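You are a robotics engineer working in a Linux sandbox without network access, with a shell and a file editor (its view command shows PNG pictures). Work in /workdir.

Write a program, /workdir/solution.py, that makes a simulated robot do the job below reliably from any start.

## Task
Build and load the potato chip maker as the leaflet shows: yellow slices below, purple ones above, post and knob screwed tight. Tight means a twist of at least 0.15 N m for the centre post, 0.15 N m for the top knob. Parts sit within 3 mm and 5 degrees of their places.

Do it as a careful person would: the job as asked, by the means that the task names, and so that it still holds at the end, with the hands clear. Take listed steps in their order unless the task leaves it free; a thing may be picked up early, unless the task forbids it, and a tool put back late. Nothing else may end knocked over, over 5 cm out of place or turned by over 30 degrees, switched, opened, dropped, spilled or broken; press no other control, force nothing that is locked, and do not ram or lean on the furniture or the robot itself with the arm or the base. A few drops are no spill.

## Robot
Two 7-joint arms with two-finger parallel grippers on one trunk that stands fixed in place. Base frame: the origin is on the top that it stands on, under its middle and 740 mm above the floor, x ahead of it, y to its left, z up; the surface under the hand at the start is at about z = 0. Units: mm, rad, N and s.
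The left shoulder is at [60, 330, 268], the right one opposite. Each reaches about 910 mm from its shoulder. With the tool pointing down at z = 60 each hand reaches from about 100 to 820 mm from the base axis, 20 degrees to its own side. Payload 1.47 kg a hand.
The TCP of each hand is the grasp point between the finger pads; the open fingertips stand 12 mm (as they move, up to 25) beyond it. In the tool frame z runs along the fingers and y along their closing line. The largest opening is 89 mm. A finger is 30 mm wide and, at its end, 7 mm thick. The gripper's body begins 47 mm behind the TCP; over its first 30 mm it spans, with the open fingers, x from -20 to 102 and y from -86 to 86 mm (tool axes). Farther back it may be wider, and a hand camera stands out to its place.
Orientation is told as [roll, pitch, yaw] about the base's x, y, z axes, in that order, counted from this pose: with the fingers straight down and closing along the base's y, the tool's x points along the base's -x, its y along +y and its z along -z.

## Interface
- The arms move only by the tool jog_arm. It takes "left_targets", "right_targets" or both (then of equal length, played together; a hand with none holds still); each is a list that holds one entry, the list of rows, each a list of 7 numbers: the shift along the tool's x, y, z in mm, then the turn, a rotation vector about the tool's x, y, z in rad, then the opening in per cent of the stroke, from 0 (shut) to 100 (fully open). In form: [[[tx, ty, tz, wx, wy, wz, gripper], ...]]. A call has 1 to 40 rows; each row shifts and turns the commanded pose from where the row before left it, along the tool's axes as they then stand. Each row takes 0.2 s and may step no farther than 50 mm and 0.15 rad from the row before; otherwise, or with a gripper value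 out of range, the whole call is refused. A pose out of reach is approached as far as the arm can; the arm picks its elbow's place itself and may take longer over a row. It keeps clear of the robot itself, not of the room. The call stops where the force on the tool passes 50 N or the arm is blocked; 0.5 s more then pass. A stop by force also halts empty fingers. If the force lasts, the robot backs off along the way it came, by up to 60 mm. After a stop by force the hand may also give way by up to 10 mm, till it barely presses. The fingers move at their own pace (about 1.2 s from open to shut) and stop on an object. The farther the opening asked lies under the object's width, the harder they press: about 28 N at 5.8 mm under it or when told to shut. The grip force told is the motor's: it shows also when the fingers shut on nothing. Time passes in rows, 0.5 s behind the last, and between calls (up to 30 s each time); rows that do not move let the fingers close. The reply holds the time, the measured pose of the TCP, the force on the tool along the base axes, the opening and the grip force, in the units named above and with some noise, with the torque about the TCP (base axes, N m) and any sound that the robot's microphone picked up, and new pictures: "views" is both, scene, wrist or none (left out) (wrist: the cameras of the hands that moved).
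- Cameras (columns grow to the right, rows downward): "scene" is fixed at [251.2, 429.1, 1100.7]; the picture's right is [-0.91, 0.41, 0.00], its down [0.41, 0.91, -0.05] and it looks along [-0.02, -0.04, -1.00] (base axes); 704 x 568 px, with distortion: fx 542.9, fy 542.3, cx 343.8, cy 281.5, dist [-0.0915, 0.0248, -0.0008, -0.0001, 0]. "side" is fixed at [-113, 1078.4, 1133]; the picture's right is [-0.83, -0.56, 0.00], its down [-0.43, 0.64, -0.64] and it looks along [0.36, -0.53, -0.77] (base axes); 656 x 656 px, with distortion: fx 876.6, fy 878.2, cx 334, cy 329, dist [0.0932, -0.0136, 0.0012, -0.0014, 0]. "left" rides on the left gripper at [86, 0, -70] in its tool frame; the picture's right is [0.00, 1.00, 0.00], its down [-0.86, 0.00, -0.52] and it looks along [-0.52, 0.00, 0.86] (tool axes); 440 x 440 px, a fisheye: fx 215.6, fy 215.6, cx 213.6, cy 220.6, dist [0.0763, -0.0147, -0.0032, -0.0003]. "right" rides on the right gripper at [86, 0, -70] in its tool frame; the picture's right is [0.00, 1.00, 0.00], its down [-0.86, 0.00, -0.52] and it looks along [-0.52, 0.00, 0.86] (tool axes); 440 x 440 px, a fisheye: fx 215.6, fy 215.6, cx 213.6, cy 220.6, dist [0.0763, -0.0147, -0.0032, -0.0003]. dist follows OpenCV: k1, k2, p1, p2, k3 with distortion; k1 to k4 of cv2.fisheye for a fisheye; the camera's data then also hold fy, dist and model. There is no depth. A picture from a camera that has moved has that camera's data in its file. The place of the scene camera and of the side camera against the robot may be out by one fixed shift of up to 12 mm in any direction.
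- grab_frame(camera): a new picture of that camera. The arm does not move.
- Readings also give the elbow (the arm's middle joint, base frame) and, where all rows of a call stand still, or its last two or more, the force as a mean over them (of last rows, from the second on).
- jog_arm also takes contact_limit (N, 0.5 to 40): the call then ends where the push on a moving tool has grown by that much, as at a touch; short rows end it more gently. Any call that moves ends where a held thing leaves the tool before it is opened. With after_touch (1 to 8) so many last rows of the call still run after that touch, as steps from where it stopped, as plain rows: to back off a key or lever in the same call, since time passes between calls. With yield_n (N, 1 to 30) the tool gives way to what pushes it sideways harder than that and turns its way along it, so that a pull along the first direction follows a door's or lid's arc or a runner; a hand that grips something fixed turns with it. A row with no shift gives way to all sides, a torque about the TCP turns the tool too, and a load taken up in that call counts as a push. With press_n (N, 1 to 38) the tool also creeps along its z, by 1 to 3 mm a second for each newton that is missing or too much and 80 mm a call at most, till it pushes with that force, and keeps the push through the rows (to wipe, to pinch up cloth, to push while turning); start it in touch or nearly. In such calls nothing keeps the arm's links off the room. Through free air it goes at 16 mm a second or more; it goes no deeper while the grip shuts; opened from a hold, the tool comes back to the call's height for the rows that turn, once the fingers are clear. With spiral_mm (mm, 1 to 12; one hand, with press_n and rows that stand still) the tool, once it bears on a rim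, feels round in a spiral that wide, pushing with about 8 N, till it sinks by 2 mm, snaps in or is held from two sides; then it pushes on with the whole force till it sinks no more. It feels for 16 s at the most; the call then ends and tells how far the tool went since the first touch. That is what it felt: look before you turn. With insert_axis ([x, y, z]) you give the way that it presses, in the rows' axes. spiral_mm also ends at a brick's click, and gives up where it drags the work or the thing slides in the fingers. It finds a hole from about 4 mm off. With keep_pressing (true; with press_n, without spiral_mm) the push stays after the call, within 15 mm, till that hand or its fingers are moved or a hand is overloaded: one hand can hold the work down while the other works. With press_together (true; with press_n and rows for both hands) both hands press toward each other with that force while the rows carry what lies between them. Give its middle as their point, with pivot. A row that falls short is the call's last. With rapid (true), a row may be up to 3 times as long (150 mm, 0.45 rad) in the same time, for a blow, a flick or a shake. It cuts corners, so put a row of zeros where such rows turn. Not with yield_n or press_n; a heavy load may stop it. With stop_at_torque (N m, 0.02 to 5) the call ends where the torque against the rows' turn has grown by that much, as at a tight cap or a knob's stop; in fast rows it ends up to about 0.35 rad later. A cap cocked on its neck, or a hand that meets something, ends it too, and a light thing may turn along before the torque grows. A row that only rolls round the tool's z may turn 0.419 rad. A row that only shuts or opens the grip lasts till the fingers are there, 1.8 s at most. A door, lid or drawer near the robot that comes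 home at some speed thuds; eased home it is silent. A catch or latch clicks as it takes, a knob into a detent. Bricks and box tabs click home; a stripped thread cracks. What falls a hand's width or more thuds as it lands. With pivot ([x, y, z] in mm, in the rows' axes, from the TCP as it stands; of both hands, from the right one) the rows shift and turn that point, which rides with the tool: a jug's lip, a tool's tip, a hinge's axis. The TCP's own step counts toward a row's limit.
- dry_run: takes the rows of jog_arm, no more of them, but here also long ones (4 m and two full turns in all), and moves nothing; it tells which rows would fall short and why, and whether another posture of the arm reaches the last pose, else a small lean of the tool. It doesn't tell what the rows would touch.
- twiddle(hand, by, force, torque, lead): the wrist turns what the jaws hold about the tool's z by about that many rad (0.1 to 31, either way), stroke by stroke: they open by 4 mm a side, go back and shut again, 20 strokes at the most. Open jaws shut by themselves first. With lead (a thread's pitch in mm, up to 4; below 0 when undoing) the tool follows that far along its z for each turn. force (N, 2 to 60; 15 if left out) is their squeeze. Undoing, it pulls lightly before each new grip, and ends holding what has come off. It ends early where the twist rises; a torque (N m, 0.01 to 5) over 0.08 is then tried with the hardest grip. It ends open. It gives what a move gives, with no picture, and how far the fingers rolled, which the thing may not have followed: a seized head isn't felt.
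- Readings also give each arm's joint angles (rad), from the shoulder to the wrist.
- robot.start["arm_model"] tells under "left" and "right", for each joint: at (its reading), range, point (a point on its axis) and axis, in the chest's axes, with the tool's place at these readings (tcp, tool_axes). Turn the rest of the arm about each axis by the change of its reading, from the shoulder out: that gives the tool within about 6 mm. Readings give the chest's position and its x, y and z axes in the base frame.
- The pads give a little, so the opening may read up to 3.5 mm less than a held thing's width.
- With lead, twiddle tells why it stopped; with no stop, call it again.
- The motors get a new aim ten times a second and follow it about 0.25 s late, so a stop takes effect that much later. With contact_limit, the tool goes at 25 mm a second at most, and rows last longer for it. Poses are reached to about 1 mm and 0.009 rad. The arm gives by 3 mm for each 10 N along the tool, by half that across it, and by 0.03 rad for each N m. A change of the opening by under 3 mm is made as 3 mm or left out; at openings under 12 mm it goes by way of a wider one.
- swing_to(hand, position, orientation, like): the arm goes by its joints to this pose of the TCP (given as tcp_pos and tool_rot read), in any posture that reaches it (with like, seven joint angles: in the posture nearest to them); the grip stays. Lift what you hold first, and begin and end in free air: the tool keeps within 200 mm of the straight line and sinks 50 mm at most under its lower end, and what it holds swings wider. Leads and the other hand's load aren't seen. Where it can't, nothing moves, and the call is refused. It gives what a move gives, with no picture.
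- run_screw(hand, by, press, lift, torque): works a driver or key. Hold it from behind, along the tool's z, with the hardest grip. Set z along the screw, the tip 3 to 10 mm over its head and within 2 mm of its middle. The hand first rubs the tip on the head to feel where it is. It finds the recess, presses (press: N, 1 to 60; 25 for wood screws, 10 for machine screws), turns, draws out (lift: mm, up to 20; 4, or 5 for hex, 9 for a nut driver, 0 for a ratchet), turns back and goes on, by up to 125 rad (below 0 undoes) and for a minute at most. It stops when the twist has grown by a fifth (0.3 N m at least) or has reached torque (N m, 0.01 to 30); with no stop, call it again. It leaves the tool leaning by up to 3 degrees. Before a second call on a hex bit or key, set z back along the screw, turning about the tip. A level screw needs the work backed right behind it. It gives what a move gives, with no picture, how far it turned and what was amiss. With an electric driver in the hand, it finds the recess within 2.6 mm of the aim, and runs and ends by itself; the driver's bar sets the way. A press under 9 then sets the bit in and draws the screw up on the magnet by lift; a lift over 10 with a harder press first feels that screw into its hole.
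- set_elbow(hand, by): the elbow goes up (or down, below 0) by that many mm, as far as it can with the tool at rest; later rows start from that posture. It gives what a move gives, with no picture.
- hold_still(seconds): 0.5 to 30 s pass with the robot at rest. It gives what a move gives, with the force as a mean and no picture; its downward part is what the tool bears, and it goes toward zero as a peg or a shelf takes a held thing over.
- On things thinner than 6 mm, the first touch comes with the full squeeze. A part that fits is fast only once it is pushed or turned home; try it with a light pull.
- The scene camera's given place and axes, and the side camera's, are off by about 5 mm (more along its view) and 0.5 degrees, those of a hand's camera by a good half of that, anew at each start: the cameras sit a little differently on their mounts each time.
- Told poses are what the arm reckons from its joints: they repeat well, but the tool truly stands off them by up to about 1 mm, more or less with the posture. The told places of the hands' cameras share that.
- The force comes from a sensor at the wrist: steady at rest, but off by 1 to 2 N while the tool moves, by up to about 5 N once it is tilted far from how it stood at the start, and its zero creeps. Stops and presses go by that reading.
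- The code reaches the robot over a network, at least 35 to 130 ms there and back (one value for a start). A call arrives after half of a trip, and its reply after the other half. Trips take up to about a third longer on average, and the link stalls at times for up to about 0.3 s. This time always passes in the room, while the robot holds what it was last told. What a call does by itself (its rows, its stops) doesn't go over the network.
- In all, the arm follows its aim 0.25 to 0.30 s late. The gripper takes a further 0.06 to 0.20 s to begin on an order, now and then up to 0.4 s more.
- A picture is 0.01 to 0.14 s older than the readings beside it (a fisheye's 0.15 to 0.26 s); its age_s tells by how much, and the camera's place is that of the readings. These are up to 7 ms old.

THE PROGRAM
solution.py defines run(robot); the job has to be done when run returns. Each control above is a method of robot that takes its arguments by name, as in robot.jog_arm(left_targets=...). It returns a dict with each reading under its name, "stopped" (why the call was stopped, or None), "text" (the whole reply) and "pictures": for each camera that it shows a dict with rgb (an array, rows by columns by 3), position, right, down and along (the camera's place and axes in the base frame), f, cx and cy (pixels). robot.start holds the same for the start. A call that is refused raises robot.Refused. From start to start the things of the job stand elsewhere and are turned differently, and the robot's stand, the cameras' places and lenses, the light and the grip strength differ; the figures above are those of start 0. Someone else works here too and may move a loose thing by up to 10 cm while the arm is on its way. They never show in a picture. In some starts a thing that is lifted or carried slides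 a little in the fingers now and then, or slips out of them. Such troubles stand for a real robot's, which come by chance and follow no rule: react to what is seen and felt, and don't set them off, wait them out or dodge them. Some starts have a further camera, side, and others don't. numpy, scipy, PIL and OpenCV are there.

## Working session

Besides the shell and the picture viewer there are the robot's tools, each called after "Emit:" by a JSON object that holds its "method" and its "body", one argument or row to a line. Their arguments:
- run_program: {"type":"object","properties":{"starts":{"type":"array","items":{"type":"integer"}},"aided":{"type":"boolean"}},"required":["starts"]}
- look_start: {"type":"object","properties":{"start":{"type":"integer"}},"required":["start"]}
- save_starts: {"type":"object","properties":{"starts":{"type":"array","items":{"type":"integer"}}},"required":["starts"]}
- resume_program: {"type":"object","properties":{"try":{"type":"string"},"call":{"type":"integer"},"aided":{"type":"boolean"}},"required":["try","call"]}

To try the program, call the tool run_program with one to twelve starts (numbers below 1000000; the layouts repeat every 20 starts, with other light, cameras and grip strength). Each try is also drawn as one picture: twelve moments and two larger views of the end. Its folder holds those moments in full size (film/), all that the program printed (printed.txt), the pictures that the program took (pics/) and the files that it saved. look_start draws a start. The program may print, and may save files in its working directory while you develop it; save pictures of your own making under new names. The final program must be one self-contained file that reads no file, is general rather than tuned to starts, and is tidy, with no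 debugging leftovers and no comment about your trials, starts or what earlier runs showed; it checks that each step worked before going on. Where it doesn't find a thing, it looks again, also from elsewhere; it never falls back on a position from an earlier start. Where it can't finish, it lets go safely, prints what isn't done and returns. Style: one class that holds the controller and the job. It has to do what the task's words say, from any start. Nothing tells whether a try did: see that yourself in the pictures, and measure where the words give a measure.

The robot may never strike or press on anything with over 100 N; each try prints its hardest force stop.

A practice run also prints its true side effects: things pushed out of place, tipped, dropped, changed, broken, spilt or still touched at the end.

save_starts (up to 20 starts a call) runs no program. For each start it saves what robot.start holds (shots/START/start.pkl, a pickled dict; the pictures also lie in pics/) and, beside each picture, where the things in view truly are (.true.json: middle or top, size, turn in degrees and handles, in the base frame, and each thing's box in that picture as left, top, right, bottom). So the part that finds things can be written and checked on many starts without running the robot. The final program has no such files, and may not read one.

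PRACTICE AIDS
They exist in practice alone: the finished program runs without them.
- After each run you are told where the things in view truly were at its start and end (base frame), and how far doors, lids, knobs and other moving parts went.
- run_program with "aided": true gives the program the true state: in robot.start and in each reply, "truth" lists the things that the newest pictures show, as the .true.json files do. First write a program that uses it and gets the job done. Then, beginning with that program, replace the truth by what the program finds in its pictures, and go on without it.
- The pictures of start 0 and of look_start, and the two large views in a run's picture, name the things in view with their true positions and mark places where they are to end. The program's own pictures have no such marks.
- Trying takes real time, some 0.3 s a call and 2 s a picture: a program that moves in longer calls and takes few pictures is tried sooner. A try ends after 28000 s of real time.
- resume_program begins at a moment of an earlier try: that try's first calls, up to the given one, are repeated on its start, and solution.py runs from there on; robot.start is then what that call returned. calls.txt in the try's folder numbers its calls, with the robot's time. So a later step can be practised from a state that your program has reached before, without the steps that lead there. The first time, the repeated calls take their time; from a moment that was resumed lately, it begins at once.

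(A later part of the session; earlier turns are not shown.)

```bash
cd /workdir/dev && cat p2_vis.py
```

```text
# ---------------------------------------------------------------- cameras

def told_pose(picture):
    axes = np.array([picture["right"], picture["down"], picture["along"]], float).T
    return np.array(picture["position"], float), Rotation.from_matrix(axes).as_matrix()


def make_view(picture, pose):
    """A picture with its camera's pose and, per pixel, how much of each tint it has."""
    rgb = cv2.GaussianBlur(np.asarray(picture["rgb"], np.float32), (0, 0), 0.7)
    r, g, b = np.moveaxis(rgb, 2, 0)
    total = r + g + b + 30
    tints = {"blue": np.minimum((b - r) / total, 0.08),
             "teal": (g - r - np.maximum(b - g, 0)) / total,
             "purple": (np.minimum(r, b) - g) / total,
             "yellow": (np.minimum(r, g) - b) / total,
             "dark": -0.2 * np.log(total)}
    view = SimpleNamespace(
        rgb=rgb, tints=tints, pose=pose, fisheye=picture.get("model") == "fisheye",
        focal=np.array([picture["f"], picture.get("fy", picture["f"])], float),
        centre=np.array([picture["cx"], picture["cy"]], float),
        dist=np.append(picture.get("dist", []), np.zeros(5))[:5],
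        free=np.zeros(total.shape, np.uint8))
    view.free[3:-3, 3:-3] = 1
    if view.fisheye:
        rows, columns = np.indices(total.shape)
        view.free[np.hypot(columns - view.centre[0], rows - view.centre[1]) > 1.14 * view.focal[0]] = 0
    return view


def project(view, points):
    local = (np.asarray(points, float) - view.pose[0]) @ view.pose[1]
    k = view.dist
    if view.fisheye:
        radius = np.hypot(local[..., 0], local[..., 1]) + 1e-9
        angle = np.arctan2(radius, local[..., 2])
        square = np.minimum(angle, 1.5) ** 2
        scale = angle * (1 + square * (k[0] + square * (k[1] + square * (k[2] + square * k[3])))) / radius
    else:
        depth = np.maximum(local[..., 2], 1.0)
        square = np.minimum((local[..., 0] ** 2 + local[..., 1] ** 2) / depth ** 2, 1.5)
        scale = (1 + square * (k[0] + square * (k[1] + square * k[4]))) / depth
    return local[..., :2] * scale[..., None] * view.focal + view.centre


def sample(image, pixels):
    """The image's values at a table of pixel positions; zero outside it."""
    pixels = np.ascontiguousarray(pixels, np.float32)
    return cv2.remap(image, pixels, None, cv2.INTER_LINEAR)


def in_sight(view, points):
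    return sample(view.free, project(view, points)[None])[0] > 0


def paint(view, mask, points, value):
    """Fills the picture of a convex body into a mask."""
    pixels = np.clip(project(view, points), -2000, 2000)
    hull = cv2.convexHull(np.round(pixels * 8).astype(np.int32))
    cv2.fillConvexPoly(mask, hull, value, shift=3)


def hide_hand(view, tool, width):
    """Marks the pixels that the camera's own gripper covers."""
    inner, tip = width / 2, tip_length(width) - 1
    finger = [(x, inner + y, z) for x in (-16, 16) for y in (-0.7, 8.5) for z in (tip, -50)]
    knuckle = [(x, inner + y, z) for x in (-13, 13) for y in (0, 16) for z in (tip - 14, -50)]
    links = [(x, y, z) for x in (-19, 19)
             for y, z in ((inner, tip - 36), (inner + 20, tip - 34), (inner + 62, -45), (max(inner - 12, 0), -55))]
    for side in (1, -1):
        for body in (finger, knuckle, links):
            paint(view, view.free, apply(tool, np.array(body) * [1, side, 1]), 0)
    for y in range(-90, 90, 15):
        paint(view, view.free, apply(tool, [(38, y + dy, z) for dy in (0, 15) for z in (-50, -80)]), 0)


def level_map(view, centre, half, step):
    """A level grid of points round a centre, and where the picture shows them."""
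    ticks = np.arange(-half, half + step / 2, step)
    points = centre + np.stack([*np.meshgrid(ticks, ticks), np.zeros((len(ticks),) * 2)], -1)
    return points, project(view, points)


# ---------------------------------------------------------------- outlines
# An outline is a list of curves (points, tangents, tint) in the thing's own frame, as
# seen from an eye. The inside lies left of the tangent and has more of the tint.

def circle(centre, radius, count):
    angles = np.arange(count) * 2 * np.pi / count
    return np.asarray(centre, float) + radius * heading(angles), heading(angles + np.pi / 2)


def line(start, end, count):
    along = np.subtract(end, start) / np.linalg.norm(np.subtract(end, start))
    return np.linspace(start, end, count), np.tile(along, (count, 1))


def cylinder(radius, low, high):
    return np.vstack([circle([0, 0, z], radius, 48)[0] for z in (low, high)])


def sheet(half_x, half_y, z):
    """Points all over a level rectangle."""
    ticks = [np.linspace(-half, half, int(half / 1.5)) for half in (half_x, half_y)]
    return np.array([(x, y, z) for x, y in itertools.product(*ticks)])


def swollen(body, by):
    return np.vstack([body + by * step for step in (*np.eye(3), *-np.eye(3))])


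def silhouette(body, eye, spacing=1.5):
    """The rim of a convex body, given by its corners."""
    ahead = body.mean(0) - eye
    across = np.cross(ahead, np.eye(3)[np.argmin(np.abs(ahead))])
    basis = np.array([across, np.cross(across, ahead), ahead])
    local = (body - eye) @ (basis / np.linalg.norm(basis, axis=1, keepdims=True)).T
    order = cv2.convexHull((1000 * local[:, :2] / local[:, 2:]).astype(np.float32), returnPoints=False)[:, 0]
    corners = body[np.append(order, order[0])]
    sides = np.diff(corners, axis=0)
    lengths = np.linalg.norm(sides, axis=1)
    ends = np.cumsum(lengths)
    marks = np.arange(spacing / 2, ends[-1], spacing)
    index = np.searchsorted(ends, marks)
    tangents = sides[index] / lengths[index, None]
    return corners[index + 1] - tangents * (ends[index] - marks)[:, None], tangents


def facing(curve, eye):
    """For a level curve: how far its outer side faces the eye, from -1 to 1."""
    sight = eye - curve[0]
    return (np.cross(curve[1], UP) * sight).sum(1) / np.linalg.norm(sight, axis=1)


def part_of(curve, keep, tint=None):
    return curve[0][keep], curve[1][keep], tint


RACK_BODY = np.array([[x * RACK_HALF[0], y * RACK_HALF[1], z]
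                      for z in (0, RACK_H) for x, y in ((1, 1), (-1, 1), (-1, -1), (1, -1))])
RACK_SLOTS = [upright([x, 44.0 * (k - 2.5), RACK_SLICE_Z]) for x in (-40, 40) for k in range(6)]
RING_SLOTS = [upright(SLOT_AT * heading(k * SIXTH) + (PLATE_H + SLICE_R) * UP, k * SIXTH) for k in range(6)]


def placed(outline, pose):
    """The outline of a thing that has a pose within another's frame."""
    return lambda eye: [(apply(pose, points), tangents @ pose[1].T, tint)
                        for points, tangents, tint in outline(apply(invert(pose), eye))]


def finger_outline(_eye):
    inner = STROKE / 2
    edges = [line([15, inner + 3, 10], [15, inner + 6, 10], 6),
             line([15, inner + 7.45, 8], [15, inner + 7.45, -2], 10),
             line([-10, inner, 10.25], [10, inner, 10.25], 14),
             line([-14.4, inner, -18], [-14.4, inner, 5], 14)]
    mirror = np.array([1, -1, 1])
    return [(p, -t, "dark") for p, t in edges] + [(p * mirror, t * mirror, "dark") for p, t in edges]


def dish_outline(eye, covers=()):
    """The dish's rim, without what ring-wide things hide at the heights in covers."""
    rim = circle([0, 0, DISH_RIM], DISH_R + 0.15, 160)
    keep = np.ones(160, bool)
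    for z in covers:
        crossing = rim[0] + (eye - rim[0]) * (z - DISH_RIM) / (eye[2] - DISH_RIM)
        keep &= np.hypot(crossing[:, 0], crossing[:, 1]) > RING_R + 3
    return [part_of(rim, keep, "blue")]


def slit_outline(eye, top):
    """The dark mouth of an empty slot, if the eye looks into it."""
    sides = (1, -1) if abs(eye[1]) < 0.45 * (eye[2] - top) else ()
    return [(*line([17 * side, 1.9 * side, top], [-17 * side, 1.9 * side, top], 12), "dark") for side in sides]


def spokes_outline(eye, filled=(), colour=None):
    """What shows how a ring is turned: its drain holes, its empty slots and its slices."""
    curves = []
    for k, slot in enumerate(RING_SLOTS):
        drain = circle(DRAIN_AT * heading((k + 0.5) * SIXTH) + PLATE_H * UP, DRAIN_R, 14)
        curves.append(part_of(drain, facing(drain, eye) > -0.15))
        curves += placed(slotted_outline(colour) if k in filled else partial(slit_outline, top=-12.5), slot)(eye)
    return curves


def ring_outline(eye, filled=(), colour=None, hub=True):
    rim = circle([0, 0, PLATE_H], RING_R, 150)
    curves = [part_of(rim, facing(rim, eye) < 0.15),
              part_of((rim[0] - PLATE_H * UP, rim[1]), facing(rim, eye) >= 0.15)]
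    return curves + [(*circle([0, 0, HUB_H], HUB_R, 40), None)] * hub + spokes_outline(eye, filled, colour)


def rack_outline(eye, stock=()):
    """The rack's rim and, where its stock is known, its slices and empty slots."""
    curves = [(*silhouette(RACK_BODY, eye, 5.0), "blue")]
    for k, slot in enumerate(RACK_SLOTS if stock else []):
        curves += placed(slotted_outline(stock[k]) if k in stock else partial(slit_outline, top=-10.0), slot)(eye)
    return curves


SLICE_BODY = cylinder(SLICE_R, -SLICE_T / 2, SLICE_T / 2)[:, [0, 2, 1]]
SOLIDS = {"post": ("teal", [cylinder(POST_R, 0.4, POST_H - 0.4), cylinder(STUD_R, POST_H, POST_H + STUD_H - 1.5)]),
          "knob": ("teal", [cylinder(KNOB_R, 0.4, KNOB_H - 0.4)]),
          "yellow": ("yellow", [SLICE_BODY]),
          "purple": ("purple", [SLICE_BODY])}


def solid_outline(kind):
    tint, bodies = SOLIDS[kind]

    def outline(eye):
        rims = [silhouette(body, eye) for body in bodies]
        sights = [(points - eye) / np.linalg.norm(points - eye, axis=1, keepdims=True) for points, _ in rims]
        keeps = [np.abs((sight * tangents).sum(1)) < 0.96 for sight, (_, tangents) in zip(sights, rims)]
        for sight, keep in zip(sights[1:], keeps[1:]):
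            keep &= (sight @ np.cross(sights[0], rims[0][1]).T).max(1) > 0.004
        return [part_of(rim, keep, tint) for rim, keep in zip(rims, keeps)]

    return outline


def slotted_outline(colour):
    """The part of a slice that stands out of its slot."""
    def outline(eye):
        rim = silhouette(SLICE_BODY, eye, 2.5)
        return [part_of(rim, rim[0][:, 2] > -6, colour)]

    return outline


# ---------------------------------------------------------------- fitting

def nearest_edges(view, pixels, normals, tint, reach):
    """How far along each normal the likeliest edge lies, and whether there is one."""
    steps = np.arange(-reach - 2, reach + 2.1, 0.5)
    probes = pixels[:, None] + steps[None, :, None] * normals[:, None]
    colours = sample(view.rgb, probes)
    slope = np.linalg.norm(colours[:, 4:-2] - colours[:, 2:-4], axis=2)
    worth = np.sqrt(slope / (colours[:, 3:-3].sum(2) + 60))
    if tint:
        amount = sample(view.tints[tint], probes)
        drop = amount[:, :-6] - amount[:, 6:]
        worth *= np.clip(drop / np.maximum(0.8 * drop.max(1, keepdims=True), 0.06), 0, 1)
    worth *= sample(view.free, probes)[:, 3:-3]
    before, here, after = slope[:, :-2], slope[:, 1:-1], slope[:, 2:]
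    worth = worth[:, 1:-1] * (here >= before) * (here > after)
    steps = steps[4:-4]
    best = np.arange(len(pixels)), np.argmax(worth * np.exp(-0.5 * (steps / reach) ** 2), 1)
    bend = np.minimum(before[best] - 2 * here[best] + after[best], -1e-6)
    return steps[best[1]] + 0.25 * (before[best] - after[best]) / bend, worth[best] > 0.1


def match_edges(view, outline, pose, reach):
    """The outline's points in sight, each with its normal and the edge found for it."""
    matches, total = [], 0
    for points, tangents, tint in outline(apply(invert(pose), view.pose[0])):
        total += len(points)
        if len(points) == 0 or not (seen := in_sight(view, apply(pose, points))).any():
            continue
        pixels = project(view, apply(pose, points[seen]))
        along = project(view, apply(pose, points[seen] + 0.01 * tangents[seen])) - pixels
        normals = along[:, ::-1] * [-1, 1] / (np.linalg.norm(along, axis=1, keepdims=True) + 1e-12)
        offsets, found = nearest_edges(view, pixels, normals, tint, reach)
        matches.append((points[seen], normals, pixels + (offsets * found)[:, None] * normals, found))
    return [np.concatenate(column) for column in zip(*matches)], total


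def fit(views, outline, pose, spread, reaches=(6, 4, 2.5, 2)):
    """Moves a pose until its outline lies on the pictures' edges.

    spread is how unsure the pose is, along and about its own axes. The result holds
    the pose, the share of the outline in sight, and the share of that which matches.
    """
    spread = np.asarray(spread, float)
    change = np.zeros(6)

    def moved(by):
        return compose(pose, (by[:3] * spread[:3], turned(by[3:] * spread[3:])))

    def misses(by):
        return np.concatenate([((project(view, apply(moved(by), points)) - edges) * normals).sum(1)
                               for view, points, normals, edges, _ in matches])

    for reach in reaches:
        results = [match_edges(view, outline, moved(change), reach) for view in views]
        matches = [(view, *match) for view, (match, _) in zip(views, results) if match]
        if not matches:
            return SimpleNamespace(pose=pose, seen=0.0, match=0.0)
        found = np.concatenate([match[-1] for match in matches])
        miss = misses(change)
        slopes = np.stack([(misses(change + nudge) - miss) / 1e-3 for nudge in 1e-3 * np.eye(6)], 1)
        for softness in (1.0, 0.5, 0.3, 0.25):
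            weighted = slopes.T * found / (1 + (miss / (softness * reach)) ** 2)
            change = change - np.linalg.solve(weighted @ slopes + 2 * np.eye(6), weighted @ miss + 2 * change)
            miss = misses(change)
    return SimpleNamespace(pose=moved(change), seen=len(found) / sum(total for _, total in results),
                           match=float(np.mean(found & (np.abs(miss) < 1.0))))


def fit_fingers(view, tool):
    """Where the open fingers truly stand in a hand camera's picture."""
    points, tangents = (np.vstack(column) for column in list(zip(*finger_outline(None)))[:2])
    along = project(view, apply(tool, points + 0.01 * tangents)) - project(view, apply(tool, points))
    normals = along[:, ::-1] * [-1, 1] / np.linalg.norm(along, axis=1, keepdims=True)
    shifts = np.mgrid[-9:10, -9:10, -20:21:2].reshape(3, -1).T @ view.pose[1].T
    pixels = project(view, apply(tool, points) + shifts[:, None])
    contrast = sample(view.tints["dark"], pixels - 2 * normals) - sample(view.tints["dark"], pixels + 2 * normals)
    shift = shifts[np.argmax(np.minimum(contrast, 0.15).sum(1))]
    return fit([view], finger_outline, (tool[0] + shift, tool[1]), [5, 5, 5, 0.008, 0.008, 0.008], (3, 2, 2))


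def best(fits):
    return max(fits, key=lambda one: one.match)


def best_first(fits, seen, match):
    """The good enough fits in the order of their merit, one for each place."""
    fits = sorted((one for one in fits if one.seen > seen and one.match > match),
                  key=lambda one: -one.match - 0.1 * one.seen)
    return [one for k, one in enumerate(fits) if all(flat(one.pose[0] - other.pose[0]) > 25 for other in fits[:k])]


def peaks(score, points, count, apart):
    """The points with the highest scores that lie some cells apart."""
    score, found = score.copy(), []
    for _ in range(count):
        row, column = np.unravel_index(np.argmax(score), score.shape)
        found.append(points[row, column])
        cv2.circle(score, (int(column), int(row)), apart, -1e9, -1)
    return found


def circle_votes(view, image, centre, half, step, radius, soft):
    """How well a level circle fits the image's edges at each place round a centre."""
    points, pixels = level_map(view, centre, half + RING_R + 20, step)
    top = cv2.GaussianBlur(sample(image, pixels), (0, 0), 0.9)
    slope = cv2.Sobel(top, -1, 1, 0) + 1j * cv2.Sobel(top, -1, 0, 1)
    slope *= cv2.erode(sample(view.free, pixels), np.ones((5, 5)))
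    field = slope ** 2 / (np.abs(slope) ** 2 + soft ** 2)
    size = int(radius / step) + 3
    y, x = np.mgrid[-size:size + 1, -size:size + 1]
    kernel = np.exp(-0.5 * ((np.hypot(x, y) - radius / step) / 0.8) ** 2 + 2j * np.arctan2(y, x))
    kernel /= np.abs(kernel).sum()
    votes = sum(cv2.filter2D(part(field).astype(np.float32), -1, part(kernel).astype(np.float32),
                             borderType=cv2.BORDER_CONSTANT) for part in (np.real, np.imag))
    return np.where(np.abs(points - centre).max(2) <= half, votes, -1).astype(np.float32), points


def find_dish(view, outline, near, half):
    votes, points = circle_votes(view, view.tints["blue"], at_height(near, DISH_RIM), half, 3.0, DISH_R, 0.15)
    fits = [fit([view], outline, upright(at_height(point, 0)), [9, 9, 1, 0, 0, 0], (8, 4, 2.5, 2))
            for point in peaks(votes, points, 3, 4)]
    return best_first(fits, 0.25, 0.5)


def slot_bearing(view, foot):
    """The direction of a level ring's slots, from the edges that run outward."""
    angles = np.radians(np.arange(360.0))
    pixels = project(view, foot + (SLOT_H - 3) * UP + np.arange(32, 69, 2.0)[:, None, None] * heading(angles))
    dark = sample(view.tints["dark"], pixels)
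    free = cv2.erode(sample(view.free, pixels), np.ones((1, 5)))
    edges = np.minimum(np.abs(np.roll(dark, 1, 1) - np.roll(dark, -1, 1)), 0.04) * free
    profile = edges.reshape(-1, 60).sum(0) / (free.reshape(-1, 60).sum(0) + 1e-6)
    return float(np.angle((profile * np.exp(6j * angles[:60])).sum()) / 6)


def find_rings(views, near, half, tilt=0.0):
    """The rings with their foot about as high as near, level within about tilt; the best match first."""
    votes = 0
    for radius, height, weight in ((RING_R, PLATE_H - 1, 1.0), (HUB_R, HUB_H, 0.6), (BORE_R, HUB_H, 0.3)):
        more, points = circle_votes(views[0], views[0].tints["dark"], near + height * UP, half, 2.0, radius, 0.04)
        votes = votes + weight * more
    rings, spread = [], [4, 4, 1 + 40 * tilt, tilt, tilt, 0.06]
    for point in peaks(votes, points, 6, 3):
        foot = at_height(point, near[2])
        yaw = slot_bearing(views[0], foot)
        reaches = (10, 8, 6, 4, 3, 2) if tilt else (4, 3, 2, 2)
        rings.append(best(fit(views, ring_outline, upright(foot, yaw + off), spread, reaches)
                          for off in (-0.06, 0, 0.06)))
    return best_first(rings, 0.4, 0.66)


def fit_ring(view, pose, spread, hub=True, **slices):
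    """Fits a ring that is about at a pose, however it has turned on its axis."""
    whole, spokes = partial(ring_outline, hub=hub, **slices), partial(spokes_outline, **slices)
    pose = fit([view], whole, pose, spread, (8, 5, 3, 2)).pose
    turns = [fit([view], spokes, spun(pose, turn), [0, 0, 0, 0, 0, 0.05], (3, 2))
             for turn in wrap(np.arange(15) * SIXTH / 15, SIXTH)]
    if best(turns).match > turns[0].match + 0.12:
        pose = best(turns).pose
    return fit([view], whole, pose, spread, (3, 2, 2))


def find_standing(view, kind, near, half):
    """The post or the knob, standing with its foot about as high as near."""
    radius, height = (POST_R, POST_H) if kind == "post" else (KNOB_R, KNOB_H)
    teal = np.clip(view.tints["teal"] / 0.05 - 0.5, 0, 1) * view.free
    score = 0
    for z in np.linspace(0, height, 4):
        points, pixels = level_map(view, near + z * UP, half, 2.0)
        score = score + cv2.GaussianBlur(sample(teal, pixels), (0, 0), radius / 4) / 4
    if score.max() < 0.4:
        return []
    fits = [fit([view], solid_outline(kind), upright(at_height(point, near[2])), [6, 6, 0.3, 0, 0, 0], (8, 4, 2.5, 2))
            for point in peaks(score, points, 3, 30)]
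    return best_first(fits, 0.5, 0.8)


def find_fallen(views, kind, near, half):
    """A slice, post or knob in any pose, from views of it from several sides."""
    tint, bodies = SOLIDS[kind]
    masks = [cv2.GaussianBlur(np.clip(view.tints[tint] / 0.05 - 0.5, 0, 1) * view.free, (0, 0), 6) for view in views]
    scores, levels = [], []
    for z in range(2, 135, 4):
        maps = [level_map(view, at_height(near, z), half, 3.0) for view in views]
        scores.append(np.mean([np.sqrt(sample(mask, pixels)) for mask, (_, pixels) in zip(masks, maps)], 0))
        levels.append(maps[0][0])
    points = np.take_along_axis(np.array(levels), np.argmax(scores, 0)[None, ..., None], 0)[0]
    if kind in ("post", "knob"):
        spread, attitudes = [6, 6, 6, 0.2, 0.2, 0], [(0, 0)] + [(yaw, 90) for yaw in range(0, 360, 15)]
    else:
        spread = [6, 6, 6, 0.3, 0, 0.3]
        attitudes = [(0, 90)] + [(yaw, tip) for tip in (62, 35, 10) for yaw in range(tip, 360 + tip, 45)]
    outline, fits = solid_outline(kind), []
    for point in peaks(np.max(scores, 0), points, 4, 8):
        starts = [(point - axes @ bodies[0].mean(0), axes)
                  for axes in Rotation.from_euler("ZX", attitudes, degrees=True).as_matrix()]
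        rough = best(fit(views, outline, start, spread, (8, 5, 3)) for start in starts)
        fits.append(fit(views, outline, rough.pose, spread, (4, 3, 2)))
    fits = best_first(fits, 0.3, 0.6)
    if kind == "knob":
        for one in fits:
            flipped = compose(one.pose, (KNOB_H * UP, DOWN))
            one.pose = max(one.pose, flipped, key=lambda pose: sum(bore_shown(view, pose) for view in views))
    return fits


def bore_shown(view, foot):
    """Above zero if an end of the knob shows a bore, below zero if it is plain, zero if it is hidden."""
    if unit(apply(invert(foot), view.pose[0]))[2] > -0.2 or not in_sight(view, [foot[0]])[0]:
        return 0.0
    inner, outer = sample(view.tints["dark"], project(view, apply(foot, [circle(0, r, 12)[0] for r in (2, 9)])))
    return float(inner.mean() - np.median(outer)) - 0.03


def find_rack(view, near, half):
    step = 5.0
    points, pixels = level_map(view, at_height(near, RACK_H), half + 160, step)
    free = sample(view.free, pixels).astype(np.float32)
    top = cv2.GaussianBlur(sample(np.minimum(view.tints["blue"], 0.03), pixels), (0, 0), 1.0)
    slopes = [np.clip(cv2.Sobel(top, -1, *order), -0.3, 0.3) * cv2.erode(free, np.ones((5, 5))) for order in ((1, 0), (0, 1))]
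    guesses = []
    for yaw in np.radians(np.arange(0, 180, 4.0)):
        shape = np.zeros((71, 71), np.float32)
        cv2.fillConvexPoly(shape, np.round((apply(upright([0, 0, 0], yaw), RACK_BODY[:4])[:, :2] / step + 35) * 8).astype(np.int32), 1, shift=3)
        score = sum(cv2.filter2D(slope, -1, cv2.Sobel(shape, -1, *order), borderType=cv2.BORDER_CONSTANT)
                    for slope, order in zip(slopes, ((1, 0), (0, 1))))
        score[np.abs(points - near)[..., :2].max(2) > half] = 0
        guesses.append((float(score.max()), upright(at_height(peaks(score, points, 1, 1)[0], 0), yaw)))
    guesses.sort(key=lambda guess: -guess[0])
    fits = [fit([view], rack_outline, pose, [8, 8, 1, 0, 0, 0.06], (9, 5, 3, 2)) for _, pose in guesses[:3]]
    return best_first(fits, 0.5, 0.7)


def slice_tints(view, pose):
    """How yellow and how purple the upper part of a standing slice looks, if in sight."""
    spots = np.array([[x, 0, z] for x in (-10, -5, 0, 5, 10) for z in (6, 11, 16)], float)
    if not in_sight(view, apply(pose, spots)).all():
        return None
    pixels = project(view, apply(pose, spots + np.array([-2, -1, 0, 1, 2])[:, None, None] * [0, 1, 0]))
    return {tint: float(np.median(sample(view.tints[tint], pixels), 1).max()) for tint in ("yellow", "purple")}


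def held_middle(view, tool, middle, colour):
    """Where the middle of a slice is that shows edge-on between the fingers; it cannot have slid up."""
    sights = middle - np.arange(-8, 17, 0.25)[:, None] * UP - view.pose[0]
    half = np.arcsin(SLICE_R / np.linalg.norm(sights, axis=1))
    score = 0
    for side, tint in ((1, colour), (-1, "dark")):
        rays = [Rotation.from_rotvec(np.outer(side * (half + out), tool[1][:, 1])).apply(sights)
                for out in (-0.006, 0.006)]
        inside, outside = sample(view.tints[tint], project(view, view.pose[0] + np.array(rays)))
        score = score + inside - outside
    sight = sights[np.argmax(score)]
    return view.pose[0] + sight * max(1, (middle - view.pose[0])[2] / sight[2])


def slices_in(view, slots):
    """The colours of the slices that stand in a list of slots, by the slots' numbers."""
    tints = {k: slice_tints(view, slot) for k, slot in enumerate(slots)}
    return {k: max(tint, key=tint.get) for k, tint in tints.items() if tint and max(tint.values()) > 0.045}


def slice_lean(view, slot, colour):
    """How far the slice in a ring's slot leans, seen edge-on; None if there is none."""
    leans = np.radians(np.arange(-11, 11.1, 0.5))
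    arc = np.radians(np.arange(-35, 16, 5))
    crest = SLICE_R * np.stack([np.sin(arc), 0 * arc, np.cos(arc)], 1)
    points = crest + np.multiply.outer(np.outer(leans, crest[:, 2] + 19), [0, 1, 0])
    middle, *sides = (sample(view.tints[colour], project(view, apply(slot, points + [0, y, 0]))) for y in (0, -4, 4))
    score = np.median(middle - np.minimum(*sides), 1)
    strong = leans[score > 0.6 * score.max()]
    return float(strong.min() + strong.max()) / 2 if score.max() > 0.035 else None
```

```bash
cd /workdir/dev && sed -n 1,420p p3_job.py
```

```text
# ---------------------------------------------------------------- the job

COLOURS = ("yellow", "purple")
RING_Z = (DISH_FLOOR, DISH_FLOOR + HUB_H + POST_H)
SEAT_Z = {"post": RING_Z[0] + HUB_H, "knob": RING_Z[1] + HUB_H}
PITCH = {"post": 3.0, "knob": 1.25}
THREAD = {"post": 9.0, "knob": 7.5}
TIGHT = 0.22
KNOB_DRAG = 0.045  # how far the knob takes the upper ring along as it is tightened

TRAVEL_Z = 200.0
MEETING = np.array([300.0, 0.0, 300.0])
HOME = {"left": (np.array([270.0, 330.0, 250.0]), tool_axes(-np.pi / 2)),
        "right": (np.array([270.0, -330.0, 250.0]), tool_axes(np.pi / 2))}
LOOKOUTS = ((560, 300, 60, -120, -340), (700, 430, 180, -230, -500, -680))
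ALL_ROUND = np.arange(12) * SIXTH / 2
NUDGES = [np.zeros(3), *(1.3 * heading(np.array([0, 3, 1, 4, 2, 5]) * SIXTH)), *(2.5 * heading(ALL_ROUND[1::2]))]

# How things are held from above. The fingertips go beyond the height "at" of the thing,
# where there is room for that; leans (degrees) are tried where an upright tool cannot reach.
Grip = namedtuple("Grip", "width opening at beyond room hover turns leans")
LEANS = (0, -7, 7, -14, 14, -20, 20)
SLICE_GRIP = Grip(SLICE_T, 18.0, 0.0, -4.0, 7.0, 45.0, (0, np.pi), (0, -10, 10, -20, 20, 30, 40))
GRIPS = {"ring": Grip(2 * HUB_R, 34.5, 13.0, 5.0, 7.5, 50.0, ALL_ROUND[1::2], LEANS),
         "post": Grip(2 * POST_R, 46.0, 45.0, 12.0, 12.0, 80.0, ALL_ROUND, LEANS),
         "knob": Grip(2 * KNOB_R, 44.0, 15.0, 11.0, 11.0, 50.0, ALL_ROUND, LEANS),
         "yellow": SLICE_GRIP, "purple": SLICE_GRIP}


def grasps(kind, pose, leans=None):
    """The tool poses in which the fingers hold a thing by its top."""
    grip, found = GRIPS[kind], []
    for lean in np.radians(leans or grip.leans):
        beyond = min(grip.beyond, (grip.room - FINGER_HALF * abs(np.sin(lean))) / np.cos(lean))
        for turn in grip.turns:
            axes = tool_axes(turn, lean)
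            found.append(compose(pose, (grip.at * UP + (beyond - tip_length(grip.width)) * axes[:, 2], axes)))
    return found


def side_grasps(kind, pose):
    """Ways to pick up a thing that lies: pairs of its pose, with z to its free side, and the tool's."""
    found = []
    if kind in COLOURS:
        normal = pose[1][:, 1]
        for yaw in bearing(normal) + np.arange(24) * SIXTH / 4:
            across = unit(np.cross(normal, np.cross(heading(yaw), normal)) + 1e-6 * UP)
            for axes in (closing_along(across, lean) for lean in (0, -0.25, 0.25) if abs(across[2]) < 0.2):
                free = np.cross(across, normal)
                free *= np.copysign(1, free @ axes @ [-0.2, 0, 1])
                found.append(((pose[0], np.array([across, np.cross(free, across), free]).T),
                              backed((pose[0], axes), tip_length(2 * SLICE_R))))
    else:
        spot = apply(pose, {"post": 12.0, "knob": -5.0}[kind] * UP)
        for lean in (0, -0.25, 0.25):
            axes = closing_along(unit(np.cross(UP, pose[1][:, 2])), lean)
            found.append(((pose[0], np.array([np.cross(axes[:, 1], pose[1][:, 2]), axes[:, 1], pose[1][:, 2]]).T),
                          backed((spot, axes), tip_length(GRIPS[kind].width) - 4)))
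    return found


def in_the_way(tool, opening, points):
    """How many of some points the gripper would meet on its way to a pose."""
    x, y, z = apply(invert(tool), points).T
    behind, aside = tip_length(opening) - z, np.abs(y) - opening / 2
    thickness = np.interp(behind, [12, 14, 34, 60], [8, 16, 20, 62])
    fingers = (np.abs(x) < FINGER_HALF + 1) & (behind > 0) & (aside > -3) & (aside < thickness)
    return np.count_nonzero(fingers | (z < -45) & (np.abs(x - 41) < 66) & (np.abs(y) < 90))


class ChipMaker:
    """The controller of both arms, and the job. A step that does not work raises RuntimeError."""

    def __init__(self, robot):
        self.robot = robot
        self.state = robot.start
        self.opening = {hand: STROKE for hand in HANDS}
        self.mount = {}                 # each hand camera's pose on its tool
        self.parked = set()
        self.held = None
        self.known = {}                 # the poses of the things that were seen
        self.lost = {}                  # where things went missing
        self.stock = {}                 # the colours in the rack's slots
        self.rings = []                 # how the rings on the dish are turned
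        self.filled = [set(), set()]    # the filled slots of the lower and the upper ring
        self.gaps = {}                  # how far the post and the knob have still to go on their threads
        self.tries = 0

    def log(self, *words):
        pass

    # ------------------------------------------------------------ moving

    def tool(self, hand):
        turn = Rotation.from_euler("xyz", self.state[hand + "_tool_rot"]).as_matrix()
        return np.array(self.state[hand + "_tcp_pos"], float), turn @ DOWN

    def width(self, hand):
        return float(self.state[hand + "_width"])

    def jog(self, hand, steps, views="none", **options):
        """Plays rows of six numbers; tells why they were stopped, if they were."""
        rows = [[*map(float, step), min(100.0, 100 * float(self.opening[hand]) / STROKE)] for step in steps]
        for first in range(0, len(rows), 40):
            self.state = self.robot.jog_arm(**{hand + "_targets": [rows[first:first + 40]]}, views=views, **options)
            if self.state["stopped"]:
                break
        self.check_hold()
        return self.state["stopped"]

    def steps(self, hand, pose, stride):
        """The rows that lead straight to a pose."""
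        position, axes = self.tool(hand)
        shift, turn = pose[0] - position, turn_between(axes, pose[1])
        count = int(max(np.linalg.norm(shift) / stride, np.linalg.norm(turn) / 0.145)) + 1
        return [[*shift @ axes @ turned(turn * k / count) / count, *turn / count] for k in range(count)]

    def move(self, hand, pose, stride=45.0):
        """Moves straight through free air."""
        if stopped := self.jog(hand, self.steps(hand, pose, stride)):
            raise RuntimeError(stopped)
        if np.linalg.norm(self.tool(hand)[0] - pose[0]) > 12:
            self.log("short", self.tool(hand)[0], pose[0], self.state[hand + "_joint angles"])
            raise RuntimeError(f"the {hand} arm fell short")

    def settle(self, hand, pose):
        """Goes to a pose, and again while the pads stand off it, above all sideways."""
        for _ in range(4):
            here = self.tool(hand)
            miss = (apply(here, PADS) - apply(pose, PADS)) @ pose[1] / [0.5, 0.4, 1.0]
            if np.linalg.norm(miss) < 1 and np.linalg.norm(turn_between(here[1], pose[1])) < 0.012:
                return
            self.move(hand, pose, 20.0)

    def feel(self, hand, pose, force, stride=4.0):
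        """Goes gently to a pose; tells how far above it the tool came to rest."""
        self.jog(hand, self.steps(hand, pose, stride), contact_limit=force)
        return float(self.tool(hand)[0][2] - pose[0][2])

    def lower(self, hand, pose, force, stride):
        """Like feel, but goes on straight down as long as a touch proves to be a mere graze."""
        left = self.feel(hand, pose, force, stride)
        sunk = np.inf
        while left > 2 and sunk > 1:
            sunk = left - self.feel(hand, (at_height(self.tool(hand)[0], pose[0][2]), pose[1]), force, 1.0)
            self.log("lower", left, sunk, (self.tool(hand)[0] - pose[0]) @ pose[1])
            left -= sunk
        return left

    def rise(self, hand, by):
        self.move(hand, raised(self.tool(hand), by), 15.0)

    def set_fingers(self, hand, opening):
        self.opening[hand] = opening
        self.jog(hand, np.zeros((2, 6)))

    def postures(self, hand, poses):
        return joint_angles(self.robot.start["arm_model"][hand], np.array(self.state["chest position"], float), poses)

    def swing(self, hand, pose):
        """Goes by the joints, so that the arm arrives with its elbow up."""
        posture = self.postures(hand, [pose])[0]
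        if np.isnan(posture).any():
            raise RuntimeError(f"the {hand} arm cannot reach")
        self.state = self.robot.swing_to(hand=hand, position=pose[0].tolist(), like=posture.tolist(),
                                         orientation=Rotation.from_matrix(pose[1] @ DOWN).as_euler("xyz").tolist())
        self.check_hold()
        if self.state["stopped"]:
            raise RuntimeError(self.state["stopped"])

    def travel(self, hand, goal):
        """Lifts, swings across above everything on the worktop, and lowers."""
        start = self.tool(hand)
        if flat(goal[0] - start[0]) > 15 or np.linalg.norm(turn_between(start[1], goal[1])) > 0.2:
            if start[0][2] < TRAVEL_Z - 5:
                self.move(hand, (at_height(start[0], TRAVEL_Z), start[1]))
            self.swing(hand, (at_height(goal[0], max(goal[0][2], TRAVEL_Z)), goal[1]))
        if np.linalg.norm(goal[0] - self.tool(hand)[0]) > 3:
            self.move(hand, goal)

    def park(self, hand):
        if hand not in self.parked:
            self.travel(hand, HOME[hand])
            self.parked.add(hand)
            self.swing(hand, raised(HOME[hand], 280))

    def unpark(self, hand):
        if hand in self.parked:
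            self.swing(hand, HOME[hand])
            self.parked.discard(hand)

    def go(self, hand, goal):
        """Takes a hand to a pose, with the other arm out of the way."""
        self.park(OTHER[hand])
        self.unpark(hand)
        self.travel(hand, goal)

    def strain(self, hand, poses):
        """How awkward each tool pose is for an arm; infinite where it is out of reach."""
        above = [(at_height(position, max(position[2], TRAVEL_Z)), axes) for position, axes in poses]
        low, high = np.split(self.postures(hand, [*poses, *above]), 2)
        lean = np.array([slant(-axes[:, 2]) for _, axes in poses])
        apart = np.array([min(map(flat, apply(pose, [[0, 0, 0], [100, 0, -70]]) - SHOULDER[OTHER[hand]]))
                          for pose in poses])
        elbow_in = -298 * np.sin(high[:, 1] + 0.18) * np.sin(high[:, 0]) * (hand == "right")
        excess = [5 * (low[:, 3] - 3.0), 2 * (1.3 - high[:, 3]), 0.02 * (280 - apart), 0.05 * (elbow_in - 20)]
        limits = [apart > 150, low[:, 3] < 3.11, high[:, 3] > 0.8, low[:, 5] > 0.2, np.abs(low[:, 6]) < 2.85]
        return np.where(np.all(limits, 0), 6 * lean + 0.2 * low[:, 6] ** 2 + np.maximum(excess, 0).sum(0), np.inf)

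    def easiest(self, poses, hands=HANDS, extra=lambda hand: 0):
        """The hand, and the number of the tool pose, with the least strain and extra cost."""
        costs = np.array([self.strain(hand, poses) + extra(hand) for hand in hands])
        if not np.isfinite(costs.min()):
            raise RuntimeError("the place is out of reach")
        which, index = np.unravel_index(np.argmin(costs), costs.shape)
        return hands[which], index

    # ------------------------------------------------------------ seeing

    def picture(self, hand):
        self.jog(hand, np.zeros((1, 6)), views="wrist")
        return self.state["pictures"][hand]

    def calibrate(self, hand):
        """Finds from the open fingers where the camera sits on the hand."""
        if self.tries:
            self.travel(hand, (HOME[hand][0], tool_axes(np.pi / 2 - self.tries * np.pi / 5)))
        picture = self.picture(hand)
        told = told_pose(picture)
        fingers = fit_fingers(make_view(picture, told), self.tool(hand))
        self.log("calibrate", hand, fingers.match)
        if fingers.match < 0.85 - 0.1 * self.tries:
            raise RuntimeError(f"the {hand} camera does not show its fingers well")
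        self.mount[hand] = compose(invert(fingers.pose), told)

    def look(self, hand):
        picture, tool = self.picture(hand), self.tool(hand)
        view = make_view(picture, compose(tool, self.mount[hand]))
        hide_hand(view, tool, self.width(hand))
        return view

    def overlook(self, point, hands=HANDS):
        """A view with the camera straight above a point, and the tool as high as that."""
        poses = [(point + 75 * heading(yaw), tool_axes(yaw)) for yaw in ALL_ROUND + 0.2 * self.tries]
        hand, index = self.easiest(poses, hands, lambda one: 0.7 * (one in self.parked))
        self.opening[hand] = STROKE
        self.go(hand, poses[index])
        return self.look(hand)

    def outline(self, kind):
        if kind == "rack":
            return partial(rack_outline, stock=self.stock)
        if kind == "dish":
            return partial(dish_outline, covers=RING_Z[1:len(self.rings)])
        return ring_outline if kind == "ring" else solid_outline(kind)

    def detect(self, view, kind, near, half):
        """The things of a kind that stand on their own in a square round a point."""
        if kind == "dish":
            return find_dish(view, self.outline(kind), near, half)
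        if kind == "rack":
            return find_rack(view, near, half)
        near = at_height(near, 3.0)
        fits = find_rings([view], near, half) if kind == "ring" else find_standing(view, kind, near, half)
        return [one for one in fits if "dish" in self.known and flat(one.pose[0] - self.known["dish"][0]) > DISH_R]

    def search(self, kind):
        """Looks over the worktop, from one place after another, until the thing is seen."""
        first = {"dish": 100, "rack": 400}.get(kind, -400)
        for y in (y for row in LOOKOUTS for y in sorted(row, key=lambda y: abs(y - first))):
            hand = self.held.hand if self.held else "left" if y > 0 else "right"
            lookout = np.array([340.0, y, 240.0]), tool_axes(np.pi)
            if np.isinf(self.strain(hand, [lookout])[0]):
                lookout = lookout[0], tool_axes(np.pi / 2 * np.sign(SHOULDER[hand][1] - y))
            if np.isinf(self.strain(hand, [lookout])[0]):
                continue
            if not self.held:
                self.opening[hand] = STROKE
            self.go(hand, lookout)
            view = self.look(hand)
            for other in ("dish", "rack", "ring", "post", "knob"):
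                if other not in self.known and (fits := self.detect(view, other, np.array([330.0, y, 0]), 340)):
                    self.log("search", other, [(one.pose[0].round(1), round(one.seen, 2), round(one.match, 2)) for one in fits])
                    self.known[other] = fits[0].pose
            if kind in self.known:
                return
        self.lost[kind] = np.array([330.0, first, 0])
        raise RuntimeError(f"the {kind} is nowhere to be seen")

    def place(self, kind):
            self.search(kind)
        return self.known[kind]

    def confirm(self, views, kind):
        """Refines a thing's pose; tells whether it still stands where it was thought to."""
        before = self.known.pop(kind)
        if kind in ("dish", "rack"):
            before = at_height(before[0], 0), before[1]
        spread = {"dish": [0.3, 0, 0, 0], "rack": [0.7, 0, 0, 0.03], "ring": [2, 0.004, 0.004, 0.04]}
        seen = fit(views, self.outline(kind), before, [4, 4, *spread.get(kind, [2, 0, 0, 0])], (8, 5, 3, 2))
        self.log("confirm", kind, seen.pose[0].round(1), np.degrees(bearing(seen.pose[1][:, 0])).round(1), round(seen.seen, 2), round(seen.match, 2))
        if seen.seen < 0.2 or seen.match < (0.5 if kind == "rack" else 0.6):
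            fits = self.detect(views[-1], kind, before[0], 130)
            self.log("again", kind, [(one.pose[0].round(1), round(one.seen, 2), round(one.match, 2)) for one in fits])
            if not fits:
                raise RuntimeError(f"the {kind} is not where it was")
            seen = min(fits, key=lambda one: flat(one.pose[0] - before[0]))
            if kind == "rack" and seen.pose[1][:, 0] @ before[1][:, 0] < 0:
                seen.pose = spun(seen.pose, np.pi)
        self.known[kind] = seen.pose
        return flat(seen.pose[0] - before[0]) < 8 and np.linalg.norm(turn_between(before[1], seen.pose[1])) < 0.1

    def on_axis(self, height, yaw=0.0):
        """An upright pose on the dish's axis."""
        return upright(at_height(self.place("dish")[0], height), yaw)

    def slot(self, tier, k):
        return compose(self.on_axis(RING_Z[tier], self.rings[tier]), RING_SLOTS[k])

    def see_ring(self, view):
        """Refines where the dish is, and how the uppermost ring on it is turned."""
        tier = len(self.rings) - 1
        seen = fit_ring(view, self.on_axis(RING_Z[tier], self.rings[tier]), [3, 3, 0.3, 0.002, 0.002, 0.05],
                        hub=tier >= len(self.gaps), filled=self.filled[tier], colour=COLOURS[tier])
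        self.log("see ring", tier, seen.pose[0].round(1), np.degrees(bearing(seen.pose[1][:, 0])).round(1), round(seen.seen, 2), round(seen.match, 2))
        if seen.match < 0.4:
            del self.known["dish"]
            raise RuntimeError("the ring is not where it was put")
        self.known["dish"] = upright(at_height(seen.pose[0], 0))
        self.rings[tier] = bearing(seen.pose[1][:, 0])

    def survey_ring(self, tier):
        """Sees which slots of a ring are filled; gives those whose slices lean."""
        view = self.overlook(self.on_axis(RING_Z[tier] + 135)[0])
        self.see_ring(view)
        leans = {k: slice_lean(view, self.slot(tier, k), COLOURS[tier]) for k in range(6)}
        self.log("leans", [lean and round(lean, 3) for lean in leans.values()])
        self.filled[tier] = {k for k, lean in leans.items() if lean is not None}
        return [k for k in self.filled[tier] if abs(leans[k]) > 0.05]

    def survey_rack(self):
        """Sees which slice stands in which slot of the rack."""
        self.stock = {}
        view = self.overlook(at_height(self.place("rack")[0], 220), ("left",))
        if not self.confirm([view], "rack"):
            raise RuntimeError("the rack was moved")
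        self.stock = slices_in(view, [compose(self.known["rack"], slot) for slot in RACK_SLOTS])
        self.log("stock", "".join(self.stock.get(k, "-")[0] for k in range(12)))

    # ------------------------------------------------------------ holding

    def holds(self, hand, width):
        return max(width - 4.5, 0.8) < self.width(hand) < width + 2 and self.state[hand + "_gripper_force"] > 1.2

    def check_hold(self):
        held = self.held
        if held and not self.holds(held.hand, held.width):
            self.held, self.lost[held.kind] = None, self.tool(held.hand)[0]
            raise RuntimeError(f"the {name_of(held.kind)} slipped out of the fingers")

    def take_hold(self, hand, kind, pose, width):
        """Checks that the closed fingers have a thing, and notes how it sits in them."""
        self.log("width", self.width(hand), self.state[hand + "_gripper_force"], self.state[hand + "_contact_force"])
        if not self.holds(hand, width):
            raise RuntimeError(f"the fingers missed the {name_of(kind)}")
        position, axes = compose(invert(self.tool(hand)), pose)
        self.held = SimpleNamespace(hand=hand, kind=kind, width=width, pose=(position * [1, 0, 1], axes),
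                                    origin=self.held.origin if self.held else pose)

    def grab(self, hand, kind, pose, grasp):
        """From above a thing: goes down round it, grips it and lifts it."""
        self.settle(hand, raised(grasp, 30))
        if self.feel(hand, grasp, 5) > 2.5:
            raise RuntimeError(f"the fingers met something on their way round the {name_of(kind)}")
        self.log("grab", kind, hand, "miss", (self.tool(hand)[0] - grasp[0]).round(1), self.state[hand + "_joint angles"])
        self.set_fingers(hand, 0.0)
        self.take_hold(hand, kind, pose, GRIPS[kind].width)
        self.rise(hand, 35)

    def let_go(self):
        held, self.held = self.held, None
        self.set_fingers(held.hand, max(GRIPS[held.kind].opening, held.width + 4))
        self.rise(held.hand, GRIPS[held.kind].hover + 5)

    def carrying(self, pose):
        """The tool pose that brings the held thing to a pose."""
        return compose(pose, invert(self.held.pose))

    def inspect_hold(self, view):
        """Sees whether the held part has shifted in the fingers, then masks it in the view."""
        held, tool = self.held, self.tool(self.held.hand)
        before = compose(tool, held.pose)
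        if held.kind == "ring":
            seen, bodies = fit_ring(view, before, [2, 2, 3, 0.03, 0.03, 0.05]), [cylinder(RING_R + 2, 0, SLOT_H)]
        else:
            pads = compose(tool, upright(PADS))
            inner = compose(invert(pads), before)
            outline, bodies = placed(solid_outline(held.kind), inner), SOLIDS[held.kind][1]
            seen = best(fit([view], outline, raised(pads, -drop), [2, 0.2, 2, 0.01, 0.05, 0], (8, 5, 3, 2))
                        for drop in (0, 6, 12))
            seen.pose = compose(seen.pose, inner)
        gripped = GRIPS[held.kind].at * UP
        shift, turn = apply(seen.pose, gripped) - apply(before, gripped), turn_between(before[1], seen.pose[1])
        self.log("in hand", held.kind, (shift @ tool[1]).round(1), np.degrees(before[1] @ turn @ tool[1]).round(1), round(seen.seen, 2), round(seen.match, 2))
        if seen.match > 0.55:
            shifted = np.linalg.norm(shift) > 2.5 or flat(turn) > 0.06
            held.pose = compose(invert(tool), seen.pose) if shifted else spun(held.pose, turn[2])
        for body in bodies:
            paint(view, view.free, apply(compose(tool, held.pose), body), 0)

    def take(self, kind, goal):
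        """Picks up a standing part in a way that can bring it to a goal."""
        grip, pose = GRIPS[kind], self.place(kind)

        def arrival(hand):
            costs = self.strain(hand, grasps(kind, goal)).reshape(len(grip.leans), -1)
            return np.repeat(costs.min(1), len(grip.turns))
```

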